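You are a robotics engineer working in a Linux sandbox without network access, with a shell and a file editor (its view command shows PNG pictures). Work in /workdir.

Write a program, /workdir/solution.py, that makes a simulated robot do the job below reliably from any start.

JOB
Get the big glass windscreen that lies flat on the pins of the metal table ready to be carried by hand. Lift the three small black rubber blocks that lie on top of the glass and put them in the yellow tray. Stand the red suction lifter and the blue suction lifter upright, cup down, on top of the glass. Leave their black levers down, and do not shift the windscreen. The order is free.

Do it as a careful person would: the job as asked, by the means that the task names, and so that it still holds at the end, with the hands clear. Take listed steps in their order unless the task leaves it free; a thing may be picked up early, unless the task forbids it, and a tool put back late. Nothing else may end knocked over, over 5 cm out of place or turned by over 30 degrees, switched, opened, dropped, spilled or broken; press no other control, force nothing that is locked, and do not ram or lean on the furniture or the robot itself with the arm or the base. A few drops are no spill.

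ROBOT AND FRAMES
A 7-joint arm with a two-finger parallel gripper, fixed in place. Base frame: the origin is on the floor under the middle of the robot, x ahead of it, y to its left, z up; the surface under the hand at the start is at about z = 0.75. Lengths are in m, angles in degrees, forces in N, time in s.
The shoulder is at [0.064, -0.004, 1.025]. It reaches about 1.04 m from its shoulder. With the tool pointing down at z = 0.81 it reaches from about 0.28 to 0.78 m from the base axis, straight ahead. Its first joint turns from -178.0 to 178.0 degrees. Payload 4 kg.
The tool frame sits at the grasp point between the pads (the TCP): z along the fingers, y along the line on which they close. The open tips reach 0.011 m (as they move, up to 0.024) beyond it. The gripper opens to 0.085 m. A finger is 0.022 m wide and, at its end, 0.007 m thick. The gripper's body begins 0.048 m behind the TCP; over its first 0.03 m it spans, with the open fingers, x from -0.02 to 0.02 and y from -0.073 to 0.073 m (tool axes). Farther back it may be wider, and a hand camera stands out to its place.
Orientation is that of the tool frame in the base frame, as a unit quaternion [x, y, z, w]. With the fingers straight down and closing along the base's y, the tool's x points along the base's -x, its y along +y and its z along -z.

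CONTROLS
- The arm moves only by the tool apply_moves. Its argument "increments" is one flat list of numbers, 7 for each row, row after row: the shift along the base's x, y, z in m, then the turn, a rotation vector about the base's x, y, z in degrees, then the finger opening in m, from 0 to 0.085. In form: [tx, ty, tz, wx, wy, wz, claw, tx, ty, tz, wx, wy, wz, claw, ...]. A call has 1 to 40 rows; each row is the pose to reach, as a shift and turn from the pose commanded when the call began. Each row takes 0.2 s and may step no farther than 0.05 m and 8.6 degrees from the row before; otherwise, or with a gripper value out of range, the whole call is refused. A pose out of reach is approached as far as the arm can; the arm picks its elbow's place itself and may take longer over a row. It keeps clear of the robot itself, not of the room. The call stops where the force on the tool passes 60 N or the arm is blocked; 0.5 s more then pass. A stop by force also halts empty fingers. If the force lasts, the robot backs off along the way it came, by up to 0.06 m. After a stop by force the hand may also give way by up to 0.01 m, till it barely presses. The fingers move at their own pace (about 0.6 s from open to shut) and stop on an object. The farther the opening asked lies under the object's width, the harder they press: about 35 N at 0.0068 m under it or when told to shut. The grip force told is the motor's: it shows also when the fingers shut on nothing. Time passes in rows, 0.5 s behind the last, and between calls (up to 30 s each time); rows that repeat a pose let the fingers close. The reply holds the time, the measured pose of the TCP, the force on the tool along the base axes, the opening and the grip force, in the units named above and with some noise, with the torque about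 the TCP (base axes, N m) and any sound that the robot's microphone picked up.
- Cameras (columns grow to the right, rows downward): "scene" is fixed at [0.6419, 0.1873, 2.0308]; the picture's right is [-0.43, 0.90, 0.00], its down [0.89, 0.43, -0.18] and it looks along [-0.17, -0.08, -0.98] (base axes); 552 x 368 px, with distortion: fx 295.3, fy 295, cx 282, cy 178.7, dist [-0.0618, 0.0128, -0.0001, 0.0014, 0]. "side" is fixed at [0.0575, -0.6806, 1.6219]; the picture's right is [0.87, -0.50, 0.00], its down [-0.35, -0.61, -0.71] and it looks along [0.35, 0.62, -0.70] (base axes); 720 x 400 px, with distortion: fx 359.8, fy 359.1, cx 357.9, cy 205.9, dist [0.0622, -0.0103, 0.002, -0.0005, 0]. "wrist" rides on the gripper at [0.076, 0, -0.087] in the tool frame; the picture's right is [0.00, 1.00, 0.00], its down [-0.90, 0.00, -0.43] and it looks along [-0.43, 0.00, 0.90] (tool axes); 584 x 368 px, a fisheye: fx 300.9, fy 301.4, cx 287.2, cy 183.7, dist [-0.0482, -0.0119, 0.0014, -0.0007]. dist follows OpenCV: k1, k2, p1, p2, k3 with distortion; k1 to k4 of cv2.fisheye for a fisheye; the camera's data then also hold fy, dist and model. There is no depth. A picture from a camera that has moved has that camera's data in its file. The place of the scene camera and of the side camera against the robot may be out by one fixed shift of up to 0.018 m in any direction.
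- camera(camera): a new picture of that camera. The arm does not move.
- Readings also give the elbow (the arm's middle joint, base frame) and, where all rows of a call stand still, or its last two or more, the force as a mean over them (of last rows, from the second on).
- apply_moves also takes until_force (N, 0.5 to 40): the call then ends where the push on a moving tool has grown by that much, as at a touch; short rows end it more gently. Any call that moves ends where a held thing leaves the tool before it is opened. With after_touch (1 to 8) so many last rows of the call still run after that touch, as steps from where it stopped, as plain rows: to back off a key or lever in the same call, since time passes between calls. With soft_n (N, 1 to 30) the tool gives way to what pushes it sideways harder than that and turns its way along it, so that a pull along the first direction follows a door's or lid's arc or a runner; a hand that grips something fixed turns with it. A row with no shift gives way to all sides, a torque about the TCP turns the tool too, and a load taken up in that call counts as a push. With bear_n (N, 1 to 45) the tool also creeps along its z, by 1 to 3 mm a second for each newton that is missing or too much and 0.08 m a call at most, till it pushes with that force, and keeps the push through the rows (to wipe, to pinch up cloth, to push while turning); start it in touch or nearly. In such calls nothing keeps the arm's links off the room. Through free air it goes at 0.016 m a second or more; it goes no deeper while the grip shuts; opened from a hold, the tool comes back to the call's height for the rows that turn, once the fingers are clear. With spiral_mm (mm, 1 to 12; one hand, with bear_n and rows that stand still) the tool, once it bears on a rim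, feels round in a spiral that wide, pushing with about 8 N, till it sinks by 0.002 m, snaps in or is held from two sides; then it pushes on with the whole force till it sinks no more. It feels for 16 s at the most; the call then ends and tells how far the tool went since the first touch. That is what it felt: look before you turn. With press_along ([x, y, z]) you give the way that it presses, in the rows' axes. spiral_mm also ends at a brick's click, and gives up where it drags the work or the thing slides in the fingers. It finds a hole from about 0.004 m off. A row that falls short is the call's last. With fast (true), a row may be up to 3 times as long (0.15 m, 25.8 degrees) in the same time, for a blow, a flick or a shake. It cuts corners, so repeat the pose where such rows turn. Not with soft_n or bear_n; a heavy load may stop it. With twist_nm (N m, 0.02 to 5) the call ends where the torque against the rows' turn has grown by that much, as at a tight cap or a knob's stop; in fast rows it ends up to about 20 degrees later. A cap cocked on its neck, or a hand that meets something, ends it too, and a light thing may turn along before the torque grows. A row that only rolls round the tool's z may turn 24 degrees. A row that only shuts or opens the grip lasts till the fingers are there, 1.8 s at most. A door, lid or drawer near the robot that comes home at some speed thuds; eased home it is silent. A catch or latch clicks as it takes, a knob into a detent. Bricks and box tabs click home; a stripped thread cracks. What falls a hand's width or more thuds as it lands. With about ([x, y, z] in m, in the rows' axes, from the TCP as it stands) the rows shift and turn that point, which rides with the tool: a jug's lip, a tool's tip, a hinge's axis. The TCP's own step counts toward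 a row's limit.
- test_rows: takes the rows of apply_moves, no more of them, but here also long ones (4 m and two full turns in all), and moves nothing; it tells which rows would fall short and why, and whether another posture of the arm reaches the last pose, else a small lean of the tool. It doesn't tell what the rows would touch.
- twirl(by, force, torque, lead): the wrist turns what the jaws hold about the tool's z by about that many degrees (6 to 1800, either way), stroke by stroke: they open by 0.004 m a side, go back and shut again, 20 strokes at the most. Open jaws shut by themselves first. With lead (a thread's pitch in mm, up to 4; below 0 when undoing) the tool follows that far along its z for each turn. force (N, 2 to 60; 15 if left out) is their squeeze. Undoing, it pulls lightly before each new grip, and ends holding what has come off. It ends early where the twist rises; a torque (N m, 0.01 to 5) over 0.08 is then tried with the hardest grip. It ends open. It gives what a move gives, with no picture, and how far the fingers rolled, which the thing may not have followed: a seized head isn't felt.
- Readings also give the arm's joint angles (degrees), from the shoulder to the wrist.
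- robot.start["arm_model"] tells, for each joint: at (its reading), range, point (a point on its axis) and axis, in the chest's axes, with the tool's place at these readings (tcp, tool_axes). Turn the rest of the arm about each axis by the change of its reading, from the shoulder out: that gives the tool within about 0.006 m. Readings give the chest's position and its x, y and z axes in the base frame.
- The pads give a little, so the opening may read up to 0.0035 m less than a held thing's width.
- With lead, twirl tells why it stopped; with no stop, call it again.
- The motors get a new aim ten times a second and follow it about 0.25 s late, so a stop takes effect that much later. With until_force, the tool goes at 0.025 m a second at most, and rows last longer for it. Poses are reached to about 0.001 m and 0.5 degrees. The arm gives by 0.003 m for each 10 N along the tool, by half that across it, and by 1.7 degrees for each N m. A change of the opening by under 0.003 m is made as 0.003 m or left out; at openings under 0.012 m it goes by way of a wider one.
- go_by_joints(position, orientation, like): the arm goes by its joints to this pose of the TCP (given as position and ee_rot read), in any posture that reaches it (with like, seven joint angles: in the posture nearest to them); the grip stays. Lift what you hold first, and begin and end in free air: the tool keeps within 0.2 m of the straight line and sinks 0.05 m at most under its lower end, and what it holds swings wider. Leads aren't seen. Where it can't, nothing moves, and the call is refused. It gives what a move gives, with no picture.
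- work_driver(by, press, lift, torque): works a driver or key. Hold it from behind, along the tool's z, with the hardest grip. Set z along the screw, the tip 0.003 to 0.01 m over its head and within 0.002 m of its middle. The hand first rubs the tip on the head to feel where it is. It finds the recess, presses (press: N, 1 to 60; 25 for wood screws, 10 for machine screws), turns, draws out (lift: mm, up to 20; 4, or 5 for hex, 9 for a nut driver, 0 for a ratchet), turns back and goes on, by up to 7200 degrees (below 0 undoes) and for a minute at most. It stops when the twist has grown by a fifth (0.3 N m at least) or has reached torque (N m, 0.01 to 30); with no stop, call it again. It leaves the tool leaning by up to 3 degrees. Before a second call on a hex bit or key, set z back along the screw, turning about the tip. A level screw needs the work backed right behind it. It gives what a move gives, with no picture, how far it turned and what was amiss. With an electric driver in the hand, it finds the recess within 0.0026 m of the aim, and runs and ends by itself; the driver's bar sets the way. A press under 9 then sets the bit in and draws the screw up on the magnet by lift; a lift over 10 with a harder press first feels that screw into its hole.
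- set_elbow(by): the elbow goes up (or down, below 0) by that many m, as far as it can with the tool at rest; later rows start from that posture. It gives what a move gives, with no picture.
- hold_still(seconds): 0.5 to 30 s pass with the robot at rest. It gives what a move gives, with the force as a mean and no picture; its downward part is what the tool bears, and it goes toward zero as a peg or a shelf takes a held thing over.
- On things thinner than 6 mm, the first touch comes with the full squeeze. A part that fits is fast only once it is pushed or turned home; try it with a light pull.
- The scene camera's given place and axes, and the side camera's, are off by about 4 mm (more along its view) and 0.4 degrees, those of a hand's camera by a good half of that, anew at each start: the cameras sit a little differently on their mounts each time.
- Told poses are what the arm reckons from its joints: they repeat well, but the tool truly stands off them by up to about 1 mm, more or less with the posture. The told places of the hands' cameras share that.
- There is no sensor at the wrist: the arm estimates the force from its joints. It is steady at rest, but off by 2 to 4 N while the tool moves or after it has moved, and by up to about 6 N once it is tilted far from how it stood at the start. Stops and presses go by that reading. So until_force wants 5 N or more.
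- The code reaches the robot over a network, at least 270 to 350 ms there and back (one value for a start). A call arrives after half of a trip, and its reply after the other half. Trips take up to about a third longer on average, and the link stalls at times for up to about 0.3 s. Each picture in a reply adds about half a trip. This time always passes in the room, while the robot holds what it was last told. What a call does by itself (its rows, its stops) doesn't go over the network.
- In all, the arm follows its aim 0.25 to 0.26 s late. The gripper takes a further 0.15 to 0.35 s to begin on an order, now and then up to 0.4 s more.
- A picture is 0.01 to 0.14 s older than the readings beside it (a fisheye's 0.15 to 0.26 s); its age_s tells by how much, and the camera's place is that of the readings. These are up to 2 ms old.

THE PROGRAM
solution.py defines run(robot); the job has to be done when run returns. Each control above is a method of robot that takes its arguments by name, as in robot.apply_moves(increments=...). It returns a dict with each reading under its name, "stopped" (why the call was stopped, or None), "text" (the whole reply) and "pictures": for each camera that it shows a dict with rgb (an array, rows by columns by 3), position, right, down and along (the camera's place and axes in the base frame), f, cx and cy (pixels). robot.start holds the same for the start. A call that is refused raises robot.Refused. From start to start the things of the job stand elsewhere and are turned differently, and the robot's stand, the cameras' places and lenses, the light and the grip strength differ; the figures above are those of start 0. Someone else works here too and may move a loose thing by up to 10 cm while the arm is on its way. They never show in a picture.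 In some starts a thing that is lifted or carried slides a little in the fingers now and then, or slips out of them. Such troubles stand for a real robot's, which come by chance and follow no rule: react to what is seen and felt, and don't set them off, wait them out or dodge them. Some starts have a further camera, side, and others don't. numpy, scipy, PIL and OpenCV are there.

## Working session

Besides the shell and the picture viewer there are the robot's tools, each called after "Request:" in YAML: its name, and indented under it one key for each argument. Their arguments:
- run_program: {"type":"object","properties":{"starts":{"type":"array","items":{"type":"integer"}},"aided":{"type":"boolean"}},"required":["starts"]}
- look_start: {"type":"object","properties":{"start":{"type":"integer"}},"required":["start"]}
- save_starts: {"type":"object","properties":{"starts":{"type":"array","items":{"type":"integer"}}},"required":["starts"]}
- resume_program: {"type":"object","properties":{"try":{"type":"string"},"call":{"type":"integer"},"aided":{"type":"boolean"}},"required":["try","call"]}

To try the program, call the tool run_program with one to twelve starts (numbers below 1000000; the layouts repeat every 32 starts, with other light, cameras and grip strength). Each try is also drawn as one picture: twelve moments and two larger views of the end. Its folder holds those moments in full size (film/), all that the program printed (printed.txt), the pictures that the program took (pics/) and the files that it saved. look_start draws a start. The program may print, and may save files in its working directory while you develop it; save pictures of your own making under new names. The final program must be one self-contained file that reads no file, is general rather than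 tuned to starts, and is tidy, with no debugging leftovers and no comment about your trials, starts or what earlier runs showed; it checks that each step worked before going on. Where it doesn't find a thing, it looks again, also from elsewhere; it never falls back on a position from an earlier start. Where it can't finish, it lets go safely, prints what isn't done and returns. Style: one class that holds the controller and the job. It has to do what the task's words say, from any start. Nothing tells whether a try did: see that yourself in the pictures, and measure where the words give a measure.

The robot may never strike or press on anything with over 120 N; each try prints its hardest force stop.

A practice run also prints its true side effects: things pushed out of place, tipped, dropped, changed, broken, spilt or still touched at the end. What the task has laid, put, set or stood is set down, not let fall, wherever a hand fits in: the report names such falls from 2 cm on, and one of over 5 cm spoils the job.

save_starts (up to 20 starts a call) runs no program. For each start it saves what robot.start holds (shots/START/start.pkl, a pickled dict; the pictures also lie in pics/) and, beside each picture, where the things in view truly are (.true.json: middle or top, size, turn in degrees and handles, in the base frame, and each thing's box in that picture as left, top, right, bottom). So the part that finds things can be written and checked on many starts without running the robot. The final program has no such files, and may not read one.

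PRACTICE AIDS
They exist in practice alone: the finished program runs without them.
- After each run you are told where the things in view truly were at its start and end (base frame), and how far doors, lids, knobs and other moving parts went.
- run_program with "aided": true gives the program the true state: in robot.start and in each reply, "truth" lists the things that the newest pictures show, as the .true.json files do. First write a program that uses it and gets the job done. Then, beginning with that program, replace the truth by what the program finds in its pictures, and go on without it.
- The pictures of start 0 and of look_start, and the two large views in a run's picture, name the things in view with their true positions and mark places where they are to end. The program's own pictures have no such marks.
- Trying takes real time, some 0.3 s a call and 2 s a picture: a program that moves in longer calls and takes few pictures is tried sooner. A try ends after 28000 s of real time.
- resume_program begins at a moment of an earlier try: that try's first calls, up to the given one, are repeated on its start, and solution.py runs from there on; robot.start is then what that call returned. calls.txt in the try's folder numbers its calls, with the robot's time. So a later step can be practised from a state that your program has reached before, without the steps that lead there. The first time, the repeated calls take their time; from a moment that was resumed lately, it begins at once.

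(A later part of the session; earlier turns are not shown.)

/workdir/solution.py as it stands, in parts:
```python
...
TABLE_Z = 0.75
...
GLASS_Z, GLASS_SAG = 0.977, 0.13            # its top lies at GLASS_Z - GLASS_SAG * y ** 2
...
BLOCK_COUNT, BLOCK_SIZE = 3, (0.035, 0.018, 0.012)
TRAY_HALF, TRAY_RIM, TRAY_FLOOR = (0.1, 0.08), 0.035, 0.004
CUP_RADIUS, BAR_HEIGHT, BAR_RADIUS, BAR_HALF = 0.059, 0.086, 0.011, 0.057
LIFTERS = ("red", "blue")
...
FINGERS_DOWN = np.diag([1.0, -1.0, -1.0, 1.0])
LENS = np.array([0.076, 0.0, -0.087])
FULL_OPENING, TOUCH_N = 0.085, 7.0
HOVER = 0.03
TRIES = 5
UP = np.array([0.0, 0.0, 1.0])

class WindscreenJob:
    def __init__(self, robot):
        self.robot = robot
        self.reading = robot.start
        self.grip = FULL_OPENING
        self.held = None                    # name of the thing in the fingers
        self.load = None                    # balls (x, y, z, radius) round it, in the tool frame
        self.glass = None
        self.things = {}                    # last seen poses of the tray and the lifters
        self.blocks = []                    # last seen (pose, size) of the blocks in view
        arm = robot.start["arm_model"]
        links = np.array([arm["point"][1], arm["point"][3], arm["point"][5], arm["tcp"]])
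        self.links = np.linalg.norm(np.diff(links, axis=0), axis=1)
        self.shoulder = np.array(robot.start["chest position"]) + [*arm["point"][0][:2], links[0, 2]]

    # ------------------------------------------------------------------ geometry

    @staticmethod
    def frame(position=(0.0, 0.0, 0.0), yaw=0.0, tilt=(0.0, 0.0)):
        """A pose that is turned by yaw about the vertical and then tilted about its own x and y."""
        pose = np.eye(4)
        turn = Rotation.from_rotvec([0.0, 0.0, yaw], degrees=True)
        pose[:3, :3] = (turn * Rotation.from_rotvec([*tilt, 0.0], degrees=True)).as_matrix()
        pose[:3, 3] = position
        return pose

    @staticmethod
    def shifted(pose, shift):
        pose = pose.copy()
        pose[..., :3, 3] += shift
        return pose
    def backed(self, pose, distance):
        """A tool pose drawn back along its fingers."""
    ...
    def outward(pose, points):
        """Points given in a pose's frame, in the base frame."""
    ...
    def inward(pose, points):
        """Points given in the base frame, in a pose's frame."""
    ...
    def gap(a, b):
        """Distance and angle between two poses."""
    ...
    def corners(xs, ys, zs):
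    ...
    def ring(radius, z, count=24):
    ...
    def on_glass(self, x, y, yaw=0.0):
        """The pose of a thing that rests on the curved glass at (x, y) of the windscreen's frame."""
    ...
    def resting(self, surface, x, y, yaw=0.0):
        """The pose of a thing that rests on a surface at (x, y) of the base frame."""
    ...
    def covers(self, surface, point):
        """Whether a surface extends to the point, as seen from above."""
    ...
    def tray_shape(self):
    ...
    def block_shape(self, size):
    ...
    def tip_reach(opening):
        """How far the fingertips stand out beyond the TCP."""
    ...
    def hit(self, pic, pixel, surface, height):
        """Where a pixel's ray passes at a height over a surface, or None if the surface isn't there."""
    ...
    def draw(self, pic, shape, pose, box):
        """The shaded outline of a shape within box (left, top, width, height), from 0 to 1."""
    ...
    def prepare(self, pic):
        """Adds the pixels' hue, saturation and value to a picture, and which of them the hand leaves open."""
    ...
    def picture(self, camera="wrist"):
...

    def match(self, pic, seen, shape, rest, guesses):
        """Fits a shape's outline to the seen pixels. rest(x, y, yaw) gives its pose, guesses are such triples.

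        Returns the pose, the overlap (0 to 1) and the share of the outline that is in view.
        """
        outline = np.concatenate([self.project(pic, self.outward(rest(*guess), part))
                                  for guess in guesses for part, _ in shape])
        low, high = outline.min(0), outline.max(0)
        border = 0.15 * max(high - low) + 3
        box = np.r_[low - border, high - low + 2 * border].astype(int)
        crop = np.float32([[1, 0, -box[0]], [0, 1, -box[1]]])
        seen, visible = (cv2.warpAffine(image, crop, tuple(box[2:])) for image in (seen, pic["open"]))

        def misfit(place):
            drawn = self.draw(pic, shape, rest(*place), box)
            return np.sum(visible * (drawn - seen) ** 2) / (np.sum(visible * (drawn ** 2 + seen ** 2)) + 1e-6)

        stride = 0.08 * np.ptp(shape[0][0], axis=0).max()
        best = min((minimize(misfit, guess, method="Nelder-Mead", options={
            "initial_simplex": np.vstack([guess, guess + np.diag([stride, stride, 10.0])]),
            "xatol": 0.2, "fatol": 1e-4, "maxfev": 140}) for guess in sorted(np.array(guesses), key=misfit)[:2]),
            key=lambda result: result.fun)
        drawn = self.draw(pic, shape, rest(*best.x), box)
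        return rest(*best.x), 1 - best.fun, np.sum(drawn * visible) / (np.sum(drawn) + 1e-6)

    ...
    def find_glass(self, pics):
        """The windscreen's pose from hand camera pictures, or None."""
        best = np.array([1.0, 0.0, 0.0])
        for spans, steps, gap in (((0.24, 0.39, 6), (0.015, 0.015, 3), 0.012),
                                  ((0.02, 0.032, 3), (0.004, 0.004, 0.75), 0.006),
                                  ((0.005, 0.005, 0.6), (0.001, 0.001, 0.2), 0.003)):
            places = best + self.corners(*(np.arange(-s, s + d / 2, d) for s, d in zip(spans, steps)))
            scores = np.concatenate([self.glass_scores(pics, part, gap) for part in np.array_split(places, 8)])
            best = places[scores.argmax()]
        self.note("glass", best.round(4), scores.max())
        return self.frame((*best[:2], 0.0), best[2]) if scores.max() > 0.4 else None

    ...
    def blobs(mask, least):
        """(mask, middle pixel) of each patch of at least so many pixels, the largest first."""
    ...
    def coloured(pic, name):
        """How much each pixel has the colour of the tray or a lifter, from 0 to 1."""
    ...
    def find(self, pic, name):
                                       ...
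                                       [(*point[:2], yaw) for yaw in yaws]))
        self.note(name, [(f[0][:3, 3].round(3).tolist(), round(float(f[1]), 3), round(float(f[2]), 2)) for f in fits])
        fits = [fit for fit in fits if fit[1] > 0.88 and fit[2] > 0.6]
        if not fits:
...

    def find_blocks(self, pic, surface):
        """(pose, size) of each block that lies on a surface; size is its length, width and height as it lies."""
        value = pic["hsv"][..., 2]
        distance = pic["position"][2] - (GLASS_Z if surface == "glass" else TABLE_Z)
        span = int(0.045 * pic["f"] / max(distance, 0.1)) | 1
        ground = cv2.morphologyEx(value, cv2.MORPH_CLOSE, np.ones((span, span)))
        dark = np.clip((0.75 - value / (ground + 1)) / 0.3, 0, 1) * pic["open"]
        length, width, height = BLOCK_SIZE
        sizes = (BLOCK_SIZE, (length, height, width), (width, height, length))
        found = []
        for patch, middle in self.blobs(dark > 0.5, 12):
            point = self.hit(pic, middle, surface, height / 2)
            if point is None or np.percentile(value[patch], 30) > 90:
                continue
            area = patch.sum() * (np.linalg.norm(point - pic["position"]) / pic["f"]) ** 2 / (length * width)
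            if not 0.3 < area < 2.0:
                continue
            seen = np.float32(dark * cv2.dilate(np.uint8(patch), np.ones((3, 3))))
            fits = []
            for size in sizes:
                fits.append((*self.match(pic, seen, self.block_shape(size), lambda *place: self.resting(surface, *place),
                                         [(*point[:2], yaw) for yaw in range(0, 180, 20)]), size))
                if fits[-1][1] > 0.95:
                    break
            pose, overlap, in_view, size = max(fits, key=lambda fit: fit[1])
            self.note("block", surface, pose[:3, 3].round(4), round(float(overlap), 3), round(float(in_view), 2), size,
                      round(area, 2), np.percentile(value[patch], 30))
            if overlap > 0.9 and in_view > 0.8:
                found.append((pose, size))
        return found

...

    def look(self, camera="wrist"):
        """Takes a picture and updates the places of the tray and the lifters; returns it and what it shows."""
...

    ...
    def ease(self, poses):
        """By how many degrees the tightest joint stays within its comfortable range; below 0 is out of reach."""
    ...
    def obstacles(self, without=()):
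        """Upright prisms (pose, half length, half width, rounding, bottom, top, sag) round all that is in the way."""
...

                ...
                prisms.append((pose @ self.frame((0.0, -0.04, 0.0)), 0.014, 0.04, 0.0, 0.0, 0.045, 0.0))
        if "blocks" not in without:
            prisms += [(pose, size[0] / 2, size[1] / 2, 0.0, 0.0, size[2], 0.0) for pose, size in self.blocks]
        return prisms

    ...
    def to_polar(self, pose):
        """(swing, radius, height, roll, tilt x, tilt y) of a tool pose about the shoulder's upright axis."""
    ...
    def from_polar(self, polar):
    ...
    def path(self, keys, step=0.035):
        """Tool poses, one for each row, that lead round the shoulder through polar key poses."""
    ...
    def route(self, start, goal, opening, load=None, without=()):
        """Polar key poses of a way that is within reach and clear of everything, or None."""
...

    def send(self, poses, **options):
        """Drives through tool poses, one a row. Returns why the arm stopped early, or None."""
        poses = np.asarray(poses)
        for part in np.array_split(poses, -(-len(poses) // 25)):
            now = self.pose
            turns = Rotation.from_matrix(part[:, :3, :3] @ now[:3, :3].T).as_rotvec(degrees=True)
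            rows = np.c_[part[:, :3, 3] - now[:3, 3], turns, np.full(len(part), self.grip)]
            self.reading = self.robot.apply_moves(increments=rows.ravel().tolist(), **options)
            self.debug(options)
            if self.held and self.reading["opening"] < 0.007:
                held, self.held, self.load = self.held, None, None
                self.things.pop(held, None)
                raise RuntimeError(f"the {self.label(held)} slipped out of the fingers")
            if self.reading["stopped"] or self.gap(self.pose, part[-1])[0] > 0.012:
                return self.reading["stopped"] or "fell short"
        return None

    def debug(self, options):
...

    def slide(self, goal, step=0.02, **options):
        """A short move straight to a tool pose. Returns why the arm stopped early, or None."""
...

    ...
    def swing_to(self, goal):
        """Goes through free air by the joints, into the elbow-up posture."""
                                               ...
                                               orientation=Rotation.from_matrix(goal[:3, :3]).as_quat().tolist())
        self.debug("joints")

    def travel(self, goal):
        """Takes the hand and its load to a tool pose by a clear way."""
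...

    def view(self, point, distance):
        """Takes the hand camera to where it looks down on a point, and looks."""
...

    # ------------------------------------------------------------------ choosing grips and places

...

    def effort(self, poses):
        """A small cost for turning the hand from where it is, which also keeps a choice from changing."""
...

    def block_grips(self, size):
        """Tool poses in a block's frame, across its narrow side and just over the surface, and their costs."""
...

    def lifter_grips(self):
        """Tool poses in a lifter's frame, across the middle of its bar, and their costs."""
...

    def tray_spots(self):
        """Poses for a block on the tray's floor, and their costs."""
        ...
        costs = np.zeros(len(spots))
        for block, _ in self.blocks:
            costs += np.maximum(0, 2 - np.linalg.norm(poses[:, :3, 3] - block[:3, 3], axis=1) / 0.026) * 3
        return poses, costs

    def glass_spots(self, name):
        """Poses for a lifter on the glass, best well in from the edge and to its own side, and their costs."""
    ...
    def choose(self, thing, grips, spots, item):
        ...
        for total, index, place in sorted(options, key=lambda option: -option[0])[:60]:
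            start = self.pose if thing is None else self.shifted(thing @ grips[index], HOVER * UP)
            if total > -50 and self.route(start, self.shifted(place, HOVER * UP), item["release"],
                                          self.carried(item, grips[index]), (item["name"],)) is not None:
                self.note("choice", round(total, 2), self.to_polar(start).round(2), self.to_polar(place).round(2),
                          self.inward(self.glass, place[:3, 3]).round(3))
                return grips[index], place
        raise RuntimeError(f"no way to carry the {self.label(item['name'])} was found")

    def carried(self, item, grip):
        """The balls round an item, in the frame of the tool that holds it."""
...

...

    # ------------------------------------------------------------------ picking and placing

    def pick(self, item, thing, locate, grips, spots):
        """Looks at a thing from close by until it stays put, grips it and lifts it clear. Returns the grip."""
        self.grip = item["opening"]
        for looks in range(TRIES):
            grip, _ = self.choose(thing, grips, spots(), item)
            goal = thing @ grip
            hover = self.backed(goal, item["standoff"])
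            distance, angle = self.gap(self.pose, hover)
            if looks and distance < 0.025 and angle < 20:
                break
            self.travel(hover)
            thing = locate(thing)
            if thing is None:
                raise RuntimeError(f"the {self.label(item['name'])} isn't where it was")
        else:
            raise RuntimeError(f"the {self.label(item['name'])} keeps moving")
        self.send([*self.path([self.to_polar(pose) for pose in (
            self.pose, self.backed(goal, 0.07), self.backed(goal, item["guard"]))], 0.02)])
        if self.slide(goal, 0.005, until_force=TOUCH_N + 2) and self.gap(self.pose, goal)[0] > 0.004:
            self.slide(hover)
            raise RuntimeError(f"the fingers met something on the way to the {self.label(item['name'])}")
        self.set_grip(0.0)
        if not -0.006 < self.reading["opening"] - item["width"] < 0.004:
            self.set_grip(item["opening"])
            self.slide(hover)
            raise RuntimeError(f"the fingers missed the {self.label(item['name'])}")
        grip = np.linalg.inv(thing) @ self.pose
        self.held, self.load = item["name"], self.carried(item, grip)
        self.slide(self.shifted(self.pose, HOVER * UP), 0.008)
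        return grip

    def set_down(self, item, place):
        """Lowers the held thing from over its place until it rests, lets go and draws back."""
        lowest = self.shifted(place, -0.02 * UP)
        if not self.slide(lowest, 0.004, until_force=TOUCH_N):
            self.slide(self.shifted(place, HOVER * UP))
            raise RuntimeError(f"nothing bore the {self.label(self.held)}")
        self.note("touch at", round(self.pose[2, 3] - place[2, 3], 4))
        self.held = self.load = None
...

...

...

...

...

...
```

View /tmp/g.png

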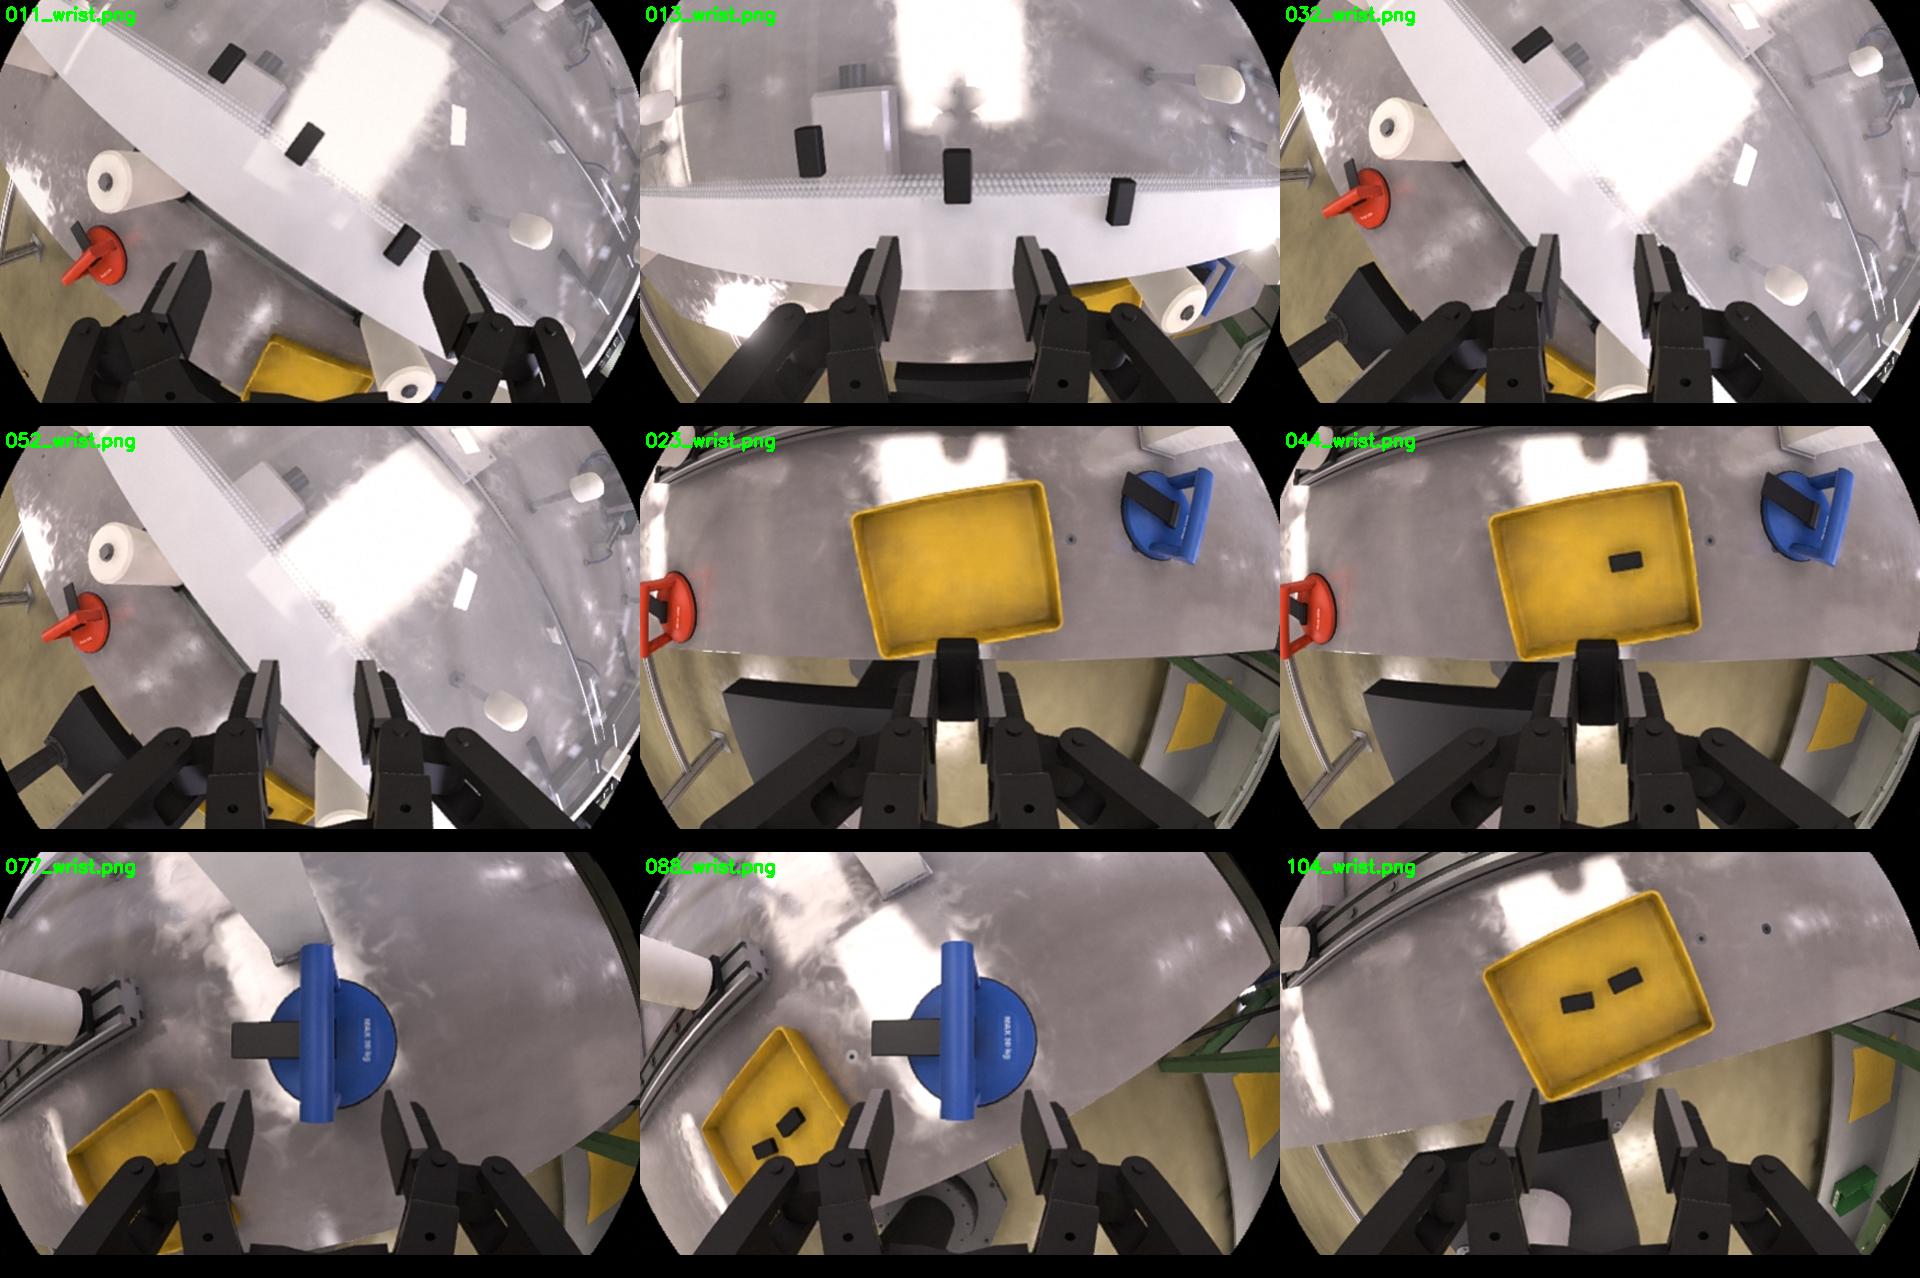

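```bash
cd /workdir && cp solution.py dev/v1.py && python - <<'EOF'
s=open('solution.py').read()
def rep(a,b,n=1):
    global s
    assert s.count(a)==n,(s.count(a),a)
    s=s.replace(a,b)
def between(a,b,new):
    global s
    i=s.index(a); j=s.index(b,i) if b else len(s)
    s=s[:i]+new+s[j:]

rep('''FULL_OPENING, TOUCH_N = 0.085, 7.0
HOVER = 0.03
TRIES = 5
''','''SIGHT_PITCH, SIGHT_HALF = 12.0, (42.0, 16.0)    # the part of the hand camera's view that the fingers leave free
FULL_OPENING, TOUCH_N = 0.085, 7.0
LIFT, HOVER, FREE_Z = 0.03, 0.05, 1.2           # first lift, height of the last look at a place, height of free air
TRIES, ROUNDS = 5, 3
''')
rep('''        self.blocks = []                    # last seen (pose, size) of the blocks in view
''','''        self.blocks = {"glass": [], "table": [], "tray": []}
        self.lost_at = None                 # where the hand was when a thing last slipped out of it
''')
rep('''        self.note("glass", best.round(4), scores.max())
''','')
rep('''        self.note(name, [(f[0][:3, 3].round(3).tolist(), round(float(f[1]), 3), round(float(f[2]), 2)) for f in fits])
''','')
between('    def find_blocks(','    def look(','''    def find_blocks(self, pic, surface):
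        """The poses of the blocks that lie on a surface, with x along their longer side; they are remembered."""
        value = pic["hsv"][..., 2]
        distance = pic["position"][2] - (GLASS_Z if surface == "glass" else TABLE_Z)
        span = int(0.045 * pic["f"] / max(distance, 0.1)) | 1
        ground = cv2.morphologyEx(value, cv2.MORPH_CLOSE, np.ones((span, span)))
        dark = np.clip((0.75 - value / (ground + 1)) / 0.3, 0, 1) * pic["open"]
        lifters = cv2.dilate(sum(self.coloured(pic, name) for name in LIFTERS), np.ones((5, 5))) > 0.9
        length, width, height = BLOCK_SIZE
        self.blocks[surface] = []
        for patch, middle in self.blobs(dark > 0.5, 12):
            point = self.hit(pic, middle, surface, height / 2)
            if point is None or np.percentile(value[patch], 30) > 90 or lifters[patch].mean() > 0.1:
                continue
            area = patch.sum() * (np.linalg.norm(point - pic["position"]) / pic["f"]) ** 2 / (length * width)
            if not 0.3 < area < 2.0 or (surface == "table" and self.covers("tray", point)):
                continue
            seen = np.float32(dark * cv2.dilate(np.uint8(patch), np.ones((3, 3))))
            fits = []
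            for size in (BLOCK_SIZE, (length, height, width), (width, height, length)):
                fits.append(self.match(pic, seen, self.block_shape(size), lambda *place: self.resting(surface, *place),
                                       [(*point[:2], yaw) for yaw in range(0, 180, 20)]))
                if fits[-1][1] > 0.95:
                    break
            pose, overlap, in_view = max(fits, key=lambda fit: fit[1])
            if overlap > 0.9 and in_view > 0.8:
                self.blocks[surface].append(pose)
        return self.blocks[surface]

''')
rep('''        if "blocks" not in without:
            prisms += [(pose, size[0] / 2, size[1] / 2, 0.0, 0.0, size[2], 0.0) for pose, size in self.blocks]
''','''        length, width, _ = BLOCK_SIZE
        prisms += [(pose, length / 2, width / 2, 0.0, 0.0, width, 0.0) for pose in sum(self.blocks.values(), [])]
''')
between('    def send(','    def slide(','''    def send(self, poses, **options):
        """Drives through tool poses, one a row. Returns why the arm stopped early, or None."""
        poses = np.asarray(poses)
        for part in np.array_split(poses, -(-len(poses) // 25)):
            now = self.pose
            turns = Rotation.from_matrix(part[:, :3, :3] @ now[:3, :3].T).as_rotvec(degrees=True)
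            rows = np.c_[part[:, :3, 3] - now[:3, 3], turns, np.full(len(part), self.grip)]
            self.reading = self.robot.apply_moves(increments=rows.ravel().tolist(), **options)
            if self.held and self.reading["opening"] < 0.007:
                held, self.held, self.load, self.lost_at = self.held, None, None, self.pose[:3, 3]
                raise RuntimeError(f"the {self.label(held)} slipped out of the fingers")
            if self.reading["stopped"] or self.gap(self.pose, part[-1])[0] > 0.012:
                return self.reading["stopped"] or "fell short"
        return None

''')
rep('''        self.debug("joints")
''','')
between('    def view(','    # ------------------------------------------------------------------ choosing','''    def view(self, patch, half, distance):
        """Looks down on a rectangle (its pose and half sizes) from where the fingers hide the least of it."""
        x, y, _ = patch[:3, 3] - self.shoulder
        swing = np.degrees(np.arctan2(y, x))
        poses = self.from_polar([(swing, 0.0, 0.0, roll, tilt_x, tilt_y) for roll, tilt_x, tilt_y in
                                 product(range(-150, 151, 15), (-20, -10, 0, 10, 20), (-30, -20, -10, 0, 10))])
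        sights = poses @ self.frame(LENS, tilt=(0.0, -SIGHT_PITCH))
        shift = patch[:3, 3] - sights[:, :3, 3] - distance * sights[:, :3, 2]
        poses, sights = self.shifted(poses, shift), self.shifted(sights, shift)
        outline = self.outward(patch, self.corners((-half[0], half[0]), (-half[1], half[1]), (0.0,)))
        x, y, z = np.moveaxis((outline - sights[:, None, :3, 3]) @ sights[:, :3, :3], -1, 0)
        angles = np.degrees(np.stack([np.arctan2(y, np.hypot(x, z)), np.arctan2(x, z)], -1))
        hidden = np.maximum(abs(angles) - SIGHT_HALF, 0).sum(-1).mean(-1)
        slant = np.degrees(np.arccos(-sights[:, 2, 2].clip(-1, 1)))
        merit = self.merit(poses, self.grip, self.obstacles(), self.load) - slant / 25 - hidden / 4 - self.effort(poses)
        for pose in poses[np.argsort(-merit)[:8]]:
            if self.ease(pose) > 0 and self.route(self.pose, pose, self.grip, self.load) is not None:
                self.travel(pose)
                return self.look()
        return self.look()

    def withdraw(self):
        """Takes the hand up into free air and the arm into its elbow-up posture."""
        rest = self.from_polar([(self.to_polar(self.pose)[0], 0.45, FREE_Z, 0.0, 0.0, -15.0)])[0]
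        keys = self.route(self.pose, rest, self.grip, self.load)
        if keys is None or self.send(self.path(keys)):
            self.slide(self.shifted(self.pose, (FREE_Z - self.pose[2, 3]) * UP), until_force=2 * TOUCH_N)
        if self.pose[2, 3] > FREE_Z - 0.04:
            self.swing_to(rest)

''')
between('    def block_grips(','    def lifter_grips(','''    def block_grips(self):
        """Tool poses in a block's frame, across its narrow side and just over the surface, and their costs."""
        grips, costs = [], []
        for yaw, lean in product((0, 180), range(-35, 36, 5)):
            height = 0.002 + 0.011 * np.sin(np.radians(abs(lean)))
            tips = self.frame((0.0, 0.0, height), yaw, (0.0, lean)) @ FINGERS_DOWN
            grips.append(self.backed(tips, self.tip_reach(BLOCK_SIZE[1]) - 0.001))
            costs.append((lean / 25) ** 2)
        return np.array(grips), np.array(costs)

''')
rep('''        for block, _ in self.blocks:
            costs += np.maximum(0, 2 - np.linalg.norm(poses[:, :3, 3] - block[:3, 3], axis=1) / 0.026) * 3
''','''        for block in self.blocks["tray"]:
            costs += np.maximum(0, 0.052 - np.linalg.norm(poses[:, :3, 3] - block[:3, 3], axis=1)) / 0.012
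''')
rep('''            start = self.pose if thing is None else self.shifted(thing @ grips[index], HOVER * UP)''','''            start = self.pose if thing is None else self.shifted(thing @ grips[index], LIFT * UP)''')
rep('''                self.note("choice", round(total, 2), self.to_polar(start).round(2), self.to_polar(place).round(2),
                          self.inward(self.glass, place[:3, 3]).round(3))
''','')
between('    # ------------------------------------------------------------------ picking and placing',None,'''    # ------------------------------------------------------------------ picking and placing

    def pick(self, item, thing, locate, grips, spots):
        """Closes in on a thing while locate(last pose) finds it unmoved, grips it and lifts it. Returns the grip."""
        label = self.label(item["name"])
        self.grip = item["opening"]
        for looks in range(TRIES):
            grip, _ = self.choose(thing, grips, spots(), item)
            hover = self.backed(thing @ grip, item["standoff"])
            distance, angle = self.gap(self.pose, hover)
            if not looks or distance > 0.025 or angle > 20:
                self.travel(hover)
                thing = locate(thing)
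                continue
            self.send(self.path([self.to_polar(pose) for pose in (
                self.pose, self.backed(thing @ grip, 0.07), self.backed(thing @ grip, item["guard"]))], 0.02))
            before, thing = thing, locate(thing)
            distance, angle = self.gap(before, thing)
            if distance < 0.007 and angle < 8:
                break
            self.slide(hover)
        else:
            raise RuntimeError(f"the {label} keeps moving")
        goal = thing @ grip
        if self.slide(goal, 0.005, until_force=TOUCH_N + 2) and self.gap(self.pose, goal)[0] > 0.004:
            self.slide(hover)
            raise RuntimeError(f"the fingers met something on the way to the {label}")
        self.set_grip(0.0)
        if not item["widths"][0] < self.reading["opening"] < item["widths"][1]:
            self.set_grip(item["opening"])
            self.slide(hover)
            raise RuntimeError(f"the fingers missed the {label}")
        grip = np.linalg.inv(thing) @ self.pose
        self.held, self.load = item["name"], self.carried(item, grip)
        self.slide(self.shifted(self.pose, LIFT * UP), 0.008)
        return grip

    def set_down(self, item, lowest):
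        """Lowers the held thing towards a height of the TCP until it rests, lets go and draws back."""
        above = self.pose
        if not self.slide(self.shifted(above, (lowest - above[2, 3]) * UP), 0.004, until_force=TOUCH_N):
            self.slide(above)
            raise RuntimeError(f"nothing bore the {self.label(self.held)}")
        self.held = self.load = None
        self.set_grip(item["release"])
        self.slide(self.backed(self.pose, 0.06), 0.012)

    def deliver(self, item, bring):
        """Sets the held thing down where bring() takes it; failing that, back where it was taken from."""
        origin = self.pose
        for _ in range(TRIES):
            try:
                return self.set_down(item, bring()[2, 3] - 0.02)
            except self.setbacks as setback:
                if not self.held:
                    raise
                print(f"Trying again: {setback}.")
                self.withdraw()
        try:
            self.travel(origin)
        finally:
            if self.held:
                self.set_down(item, TABLE_Z)
        raise RuntimeError(f"the {self.label(item['name'])} couldn't be placed")

    def move_block(self, surface):
        """Takes one of the blocks that were last seen on a surface into the tray."""
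        item = {"name": "block", "widths": (0.008, 0.022), "opening": 0.046, "release": 0.03, "standoff": 0.09,
                "guard": 0.03, "balls": np.array([(x, 0.0, BLOCK_SIZE[2] / 2, 0.011) for x in (-0.008, 0.008)])}

        def locate(before):
            found = self.find_blocks(self.look()[0], surface)
            if not found:
                raise RuntimeError("the block isn't where it was")
            block = found.pop(np.argmin([self.gap(pose, before)[0] for pose in found]))
            return block if self.gap(block, before)[1] < 90 else block @ self.frame(yaw=180)

        def bring():
            self.search("tray")
            tray = self.things["tray"]
            _, place = self.choose(None, (grip[None], np.zeros(1)), self.tray_spots(), item)
            self.travel(self.shifted(place, HOVER * UP))
            if not self.tray_stays(tray):
                raise RuntimeError("the tray has moved")
            return place

        grip = self.pick(item, self.blocks[surface].pop(0), locate, self.block_grips(), self.tray_spots)
        self.deliver(item, bring)

    def tray_stays(self, tray):
        """Whether what the hand camera shows of the tray fits a pose."""
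        pic = self.picture()
        height, width = pic["open"].shape
        drawn = self.draw(pic, self.tray_shape(), tray, np.array([0, 0, width, height]))
        return self.overlap(drawn, self.coloured(pic, "tray"), pic["open"]) > 0.88

    def move_lifter(self, name):
        """Takes a lifter by its bar and stands it on the glass."""
        balls = [(*point, 0.016) for point in self.ring(0.045, 0.015, 12)]
        balls += [(0.0, -0.068, 0.039, 0.017), (-0.047, 0.0, BAR_HEIGHT, 0.013), (0.047, 0.0, BAR_HEIGHT, 0.013)]
        item = {"name": name, "widths": (0.016, 0.027), "opening": 0.052, "release": 0.046, "standoff": 0.11,
                "guard": 0.04, "balls": np.array(balls)}

        def locate(_):
            if name not in self.look()[1]:
                raise RuntimeError(f"the {name} lifter isn't where it was")
            return self.things[name]

        def bring():
            _, place = self.choose(None, (grip[None], np.zeros(1)), spots, item)
            self.travel(self.shifted(place, HOVER * UP))
            self.things[name] = place @ np.linalg.inv(grip)
            return place

        spots = self.glass_spots(name)
        grip = self.pick(item, self.things[name], locate, self.lifter_grips(), lambda: spots)
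        self.deliver(item, bring)

    # ------------------------------------------------------------------ the job

    def survey(self):
        """Finds the windscreen from above its near edge, and the things round it."""
        first = [self.prepare(self.reading["pictures"][camera]) for camera in ("scene", "wrist")]
        pics = []
        side = 1 if self.pose[1, 3] > 0 else -1
        for radius, height in ((0.47, 1.2), (0.55, 1.16), (0.4, 1.24)):
            for swing in (32 * side, 0, -32 * side):
                self.swing_to(self.from_polar([(swing, radius, height, 0, 0, -20)])[0])
                pics.append(self.picture())
            side = -side
            self.glass = self.find_glass(pics)
            if self.glass is not None:
                break
        else:
            raise RuntimeError("the windscreen wasn't found")
        for pic, name in product(first + pics, ("tray", *LIFTERS)):
            self.find(pic, name)

    def areas(self, surface):
        """The arguments of views that together cover what the arm reaches of the glass or the table."""
        if surface == "glass":
            return [(self.on_glass(x, y), (0.1, 0.24), 0.32) for x, y in
                    ((-0.33, -0.02), (-0.3, 0.25), (-0.3, -0.25))]
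        return [(self.glass @ self.frame((-0.64, y, TABLE_Z)), (0.12, 0.24), 0.4) for y in (0.0, 0.35, 0.7, -0.35, -0.7)]

    def search(self, name):
        """Brings the tray or a lifter into the hand camera's view, looking wider if it isn't where it was."""
        def views():
            half, distance = (TRAY_HALF, 0.36) if name == "tray" else ((0.08, 0.08), 0.33)
            if name in self.things:
                yield self.things[name], half, distance
            if self.find(self.picture("scene"), name) is not None:
                yield self.things[name], half, distance
            for area in self.areas("table") + self.areas("glass"):
                yield area

        for view in views():
            pic, shown = self.view(*view)
            if name in shown and self.gap(self.things[name], view[0])[0] > 0.06:
                pic, shown = self.view(self.things[name], (0.08, 0.08), 0.36)
            if name in shown:
                if name == "tray":
                    self.find_blocks(pic, "tray")
                return
        raise RuntimeError(f"the {self.label(name)} wasn't found")

    def search_block(self):
        """Looks for a block outside the tray; returns the surface that it lies on."""
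        views = self.areas("glass") + self.areas("table")
        if self.lost_at is not None:
            surface = "glass" if self.covers("glass", self.lost_at) else "table"
            views.insert(0, (self.resting(surface, *self.lost_at[:2]), (0.08, 0.08), 0.33))
            self.lost_at = None
        for view in views:
            pic, _ = self.view(*view)
            surface = "glass" if view[0][2, 3] > GLASS_Z - 0.1 else "table"
            if self.find_blocks(pic, surface):
                return surface
        raise RuntimeError("no further block was found")

    def is_done(self, part):
        """Looks whether the tray holds all blocks, or whether a lifter stands on the glass."""
        self.search(part)
        if part == "tray":
            return len(self.blocks["tray"]) >= BLOCK_COUNT
        return self.things[part][2, 3] > GLASS_Z - 0.1

    def work_on(self, part):
        """Works on a part of the job until it is seen to be done. Returns that, and whether it was so at once."""
        setbacks, moves = 0, 0
        while setbacks < TRIES and moves < 3 * TRIES:
            try:
                if self.is_done(part):
                    return True, moves == 0
                moves += 1
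                if part == "tray":
                    self.move_block(self.search_block())
                else:
                    self.move_lifter(part)
            except self.setbacks as setback:
                setbacks += 1
                print(f"Trying again: {setback}.")
                self.withdraw()
        return False, False

    def run(self):
        done = dict.fromkeys(("tray", *LIFTERS), False)
        try:
            self.survey()
            for _ in range(ROUNDS):
                settled = True
                for part in done:
                    done[part], at_once = self.work_on(part)
                    settled &= at_once
                if settled:
                    break
            self.withdraw()
        except self.setbacks as setback:
            print(f"Stopped: {setback}.")
        if not done["tray"]:
            print(f"Not done: only {len(self.blocks['tray'])} of the {BLOCK_COUNT} blocks were seen in the tray.")
        for name in LIFTERS:
            if not done[name]:
                print(f"Not done: the {name} lifter wasn't seen standing on the glass.")
        if all(done.values()):
            print("Done: the blocks lie in the tray and both lifters stand on the glass.")


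def run(robot):
    WindscreenJob(robot).run()
''')
rep('''        self.reading = robot.start
''','''        self.setbacks = (RuntimeError, robot.Refused)
        self.reading = robot.start
''')
rep('''            drawn = self.draw(pic, shape, rest(*place), box)
            return np.sum(visible * (drawn - seen) ** 2) / (np.sum(visible * (drawn ** 2 + seen ** 2)) + 1e-6)
''','''            return 1 - self.overlap(self.draw(pic, shape, rest(*place), box), seen, visible)
''')
rep('''    def match(self,''','''    @staticmethod
    def overlap(drawn, seen, visible):
        """How well two masks agree where they are visible, from 0 to 1."""
        return 2 * np.sum(visible * drawn * seen) / (np.sum(visible * (drawn ** 2 + seen ** 2)) + 1e-6)

    def match(self,''')
open('src.py','w').write(s)
EOF
cat > dev/debug_tail.py <<'EOF'


# ---------------------------------------------------------------- debugging wrapper (development only)
class Logged(WindscreenJob):
    def __init__(self, robot):
        job = self

        class Proxy:
            start, Refused = robot.start, robot.Refused

            def __getattr__(self, name):
                def call(**kw):
                    r = getattr(robot, name)(**kw)
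                    job.log(name, kw, r)
                    return r
                return call
        self.last = {}
        super().__init__(Proxy())

    def note(self, *words):
        print(f"[{self.reading['time_s']:.0f}]", *words)

    def log(self, name, kw, r):
        if "position" in r:
            skip = ("text", "time_s", "position", "ee_rot", "force", "mean force", "torque", "opening", "grip_force", "joint angles", "elbow", "chest position", "chest axes", "truth", "pictures", "joints allow a turn about the tool's z of")
            extra = {k: v for k, v in r.items() if k not in skip and v is not None}
            opts = {k: v for k, v in kw.items() if k not in ("increments", "position", "orientation", "like")}
            print(f"[{r['time_s']:.0f}]   at", r["position"], "F", r.get("mean force", r["force"]), "o", r["opening"], r["grip_force"], "q", r["joint angles"], name, opts, extra)
        if "truth" in r:
            pose = self.pose
            if "position" in r:
                pose[:3, :3] = Rotation.from_quat(r["ee_rot"]).as_matrix()
                pose[:3, 3] = r["position"]
            for t in r["truth"]:
                if "centre" in t and "size" in t and self.held and np.linalg.norm(np.array(t["centre"]) - pose[:3, 3]) < 0.08:
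                    print("        truth in hand", t["name"], self.inward(pose, t["centre"]).round(4), t.get("tilt"), t.get("foot_top_z"))

    def find_glass(self, pics):
        g = super().find_glass(pics)
        self.note("glass", None if g is None else g[:2, 3].round(4))
        return g

    def match(self, *a, **k):
        fit = super().match(*a, **k)
        self.fits.append((fit[0][:3, 3].round(4).tolist(), round(float(np.degrees(np.arctan2(fit[0][1, 0], fit[0][0, 0]))), 1), round(float(fit[1]), 3), round(float(fit[2]), 2)))
        return fit

    def find(self, pic, name):
        self.fits = []
        r = super().find(pic, name)
        if self.fits:
            self.note("  see", name, r is not None, self.fits)
        return r

    def find_blocks(self, pic, surface):
        self.fits = []
        r = super().find_blocks(pic, surface)
        self.note("  see blocks", surface, len(r), self.fits)
        return r

    def choose(self, thing, grips, spots, item):
        grip, place = super().choose(thing, grips, spots, item)
        self.note("choice", item["name"], None if thing is None else self.to_polar(thing @ grip).round(2).tolist(), self.to_polar(place).round(2).tolist())
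        self.place = place
        return grip, place

    def tray_stays(self, tray):
        keep = self.overlap
        self.overlap = lambda *a: (self.note("tray stays", keep(*a)), keep(*a))[1]
        r = super().tray_stays(tray)
        del self.overlap
        return r

    def set_grip(self, opening):
        if opening and self.grip == 0 and hasattr(self, "place"):
            self.note("release at", round(self.pose[2, 3] - self.place[2, 3], 4), self.reading["force"])
        super().set_grip(opening)


def run(robot):
    Logged(robot).run()
EOF
cat > dev/build.sh <<'EOF'
#!/bin/bash
cd /workdir
if [ "$1" = debug ]; then cat src.py dev/debug_tail.py > solution.py; else cp src.py solution.py; fi
python -m py_compile solution.py && python -m pyflakes src.py 2>/dev/null; wc -l solution.py
EOF
chmod +x dev/build.sh; dev/build.sh debug; grep -n "note(\|debug" src.py
```

```text
978 solution.py
```

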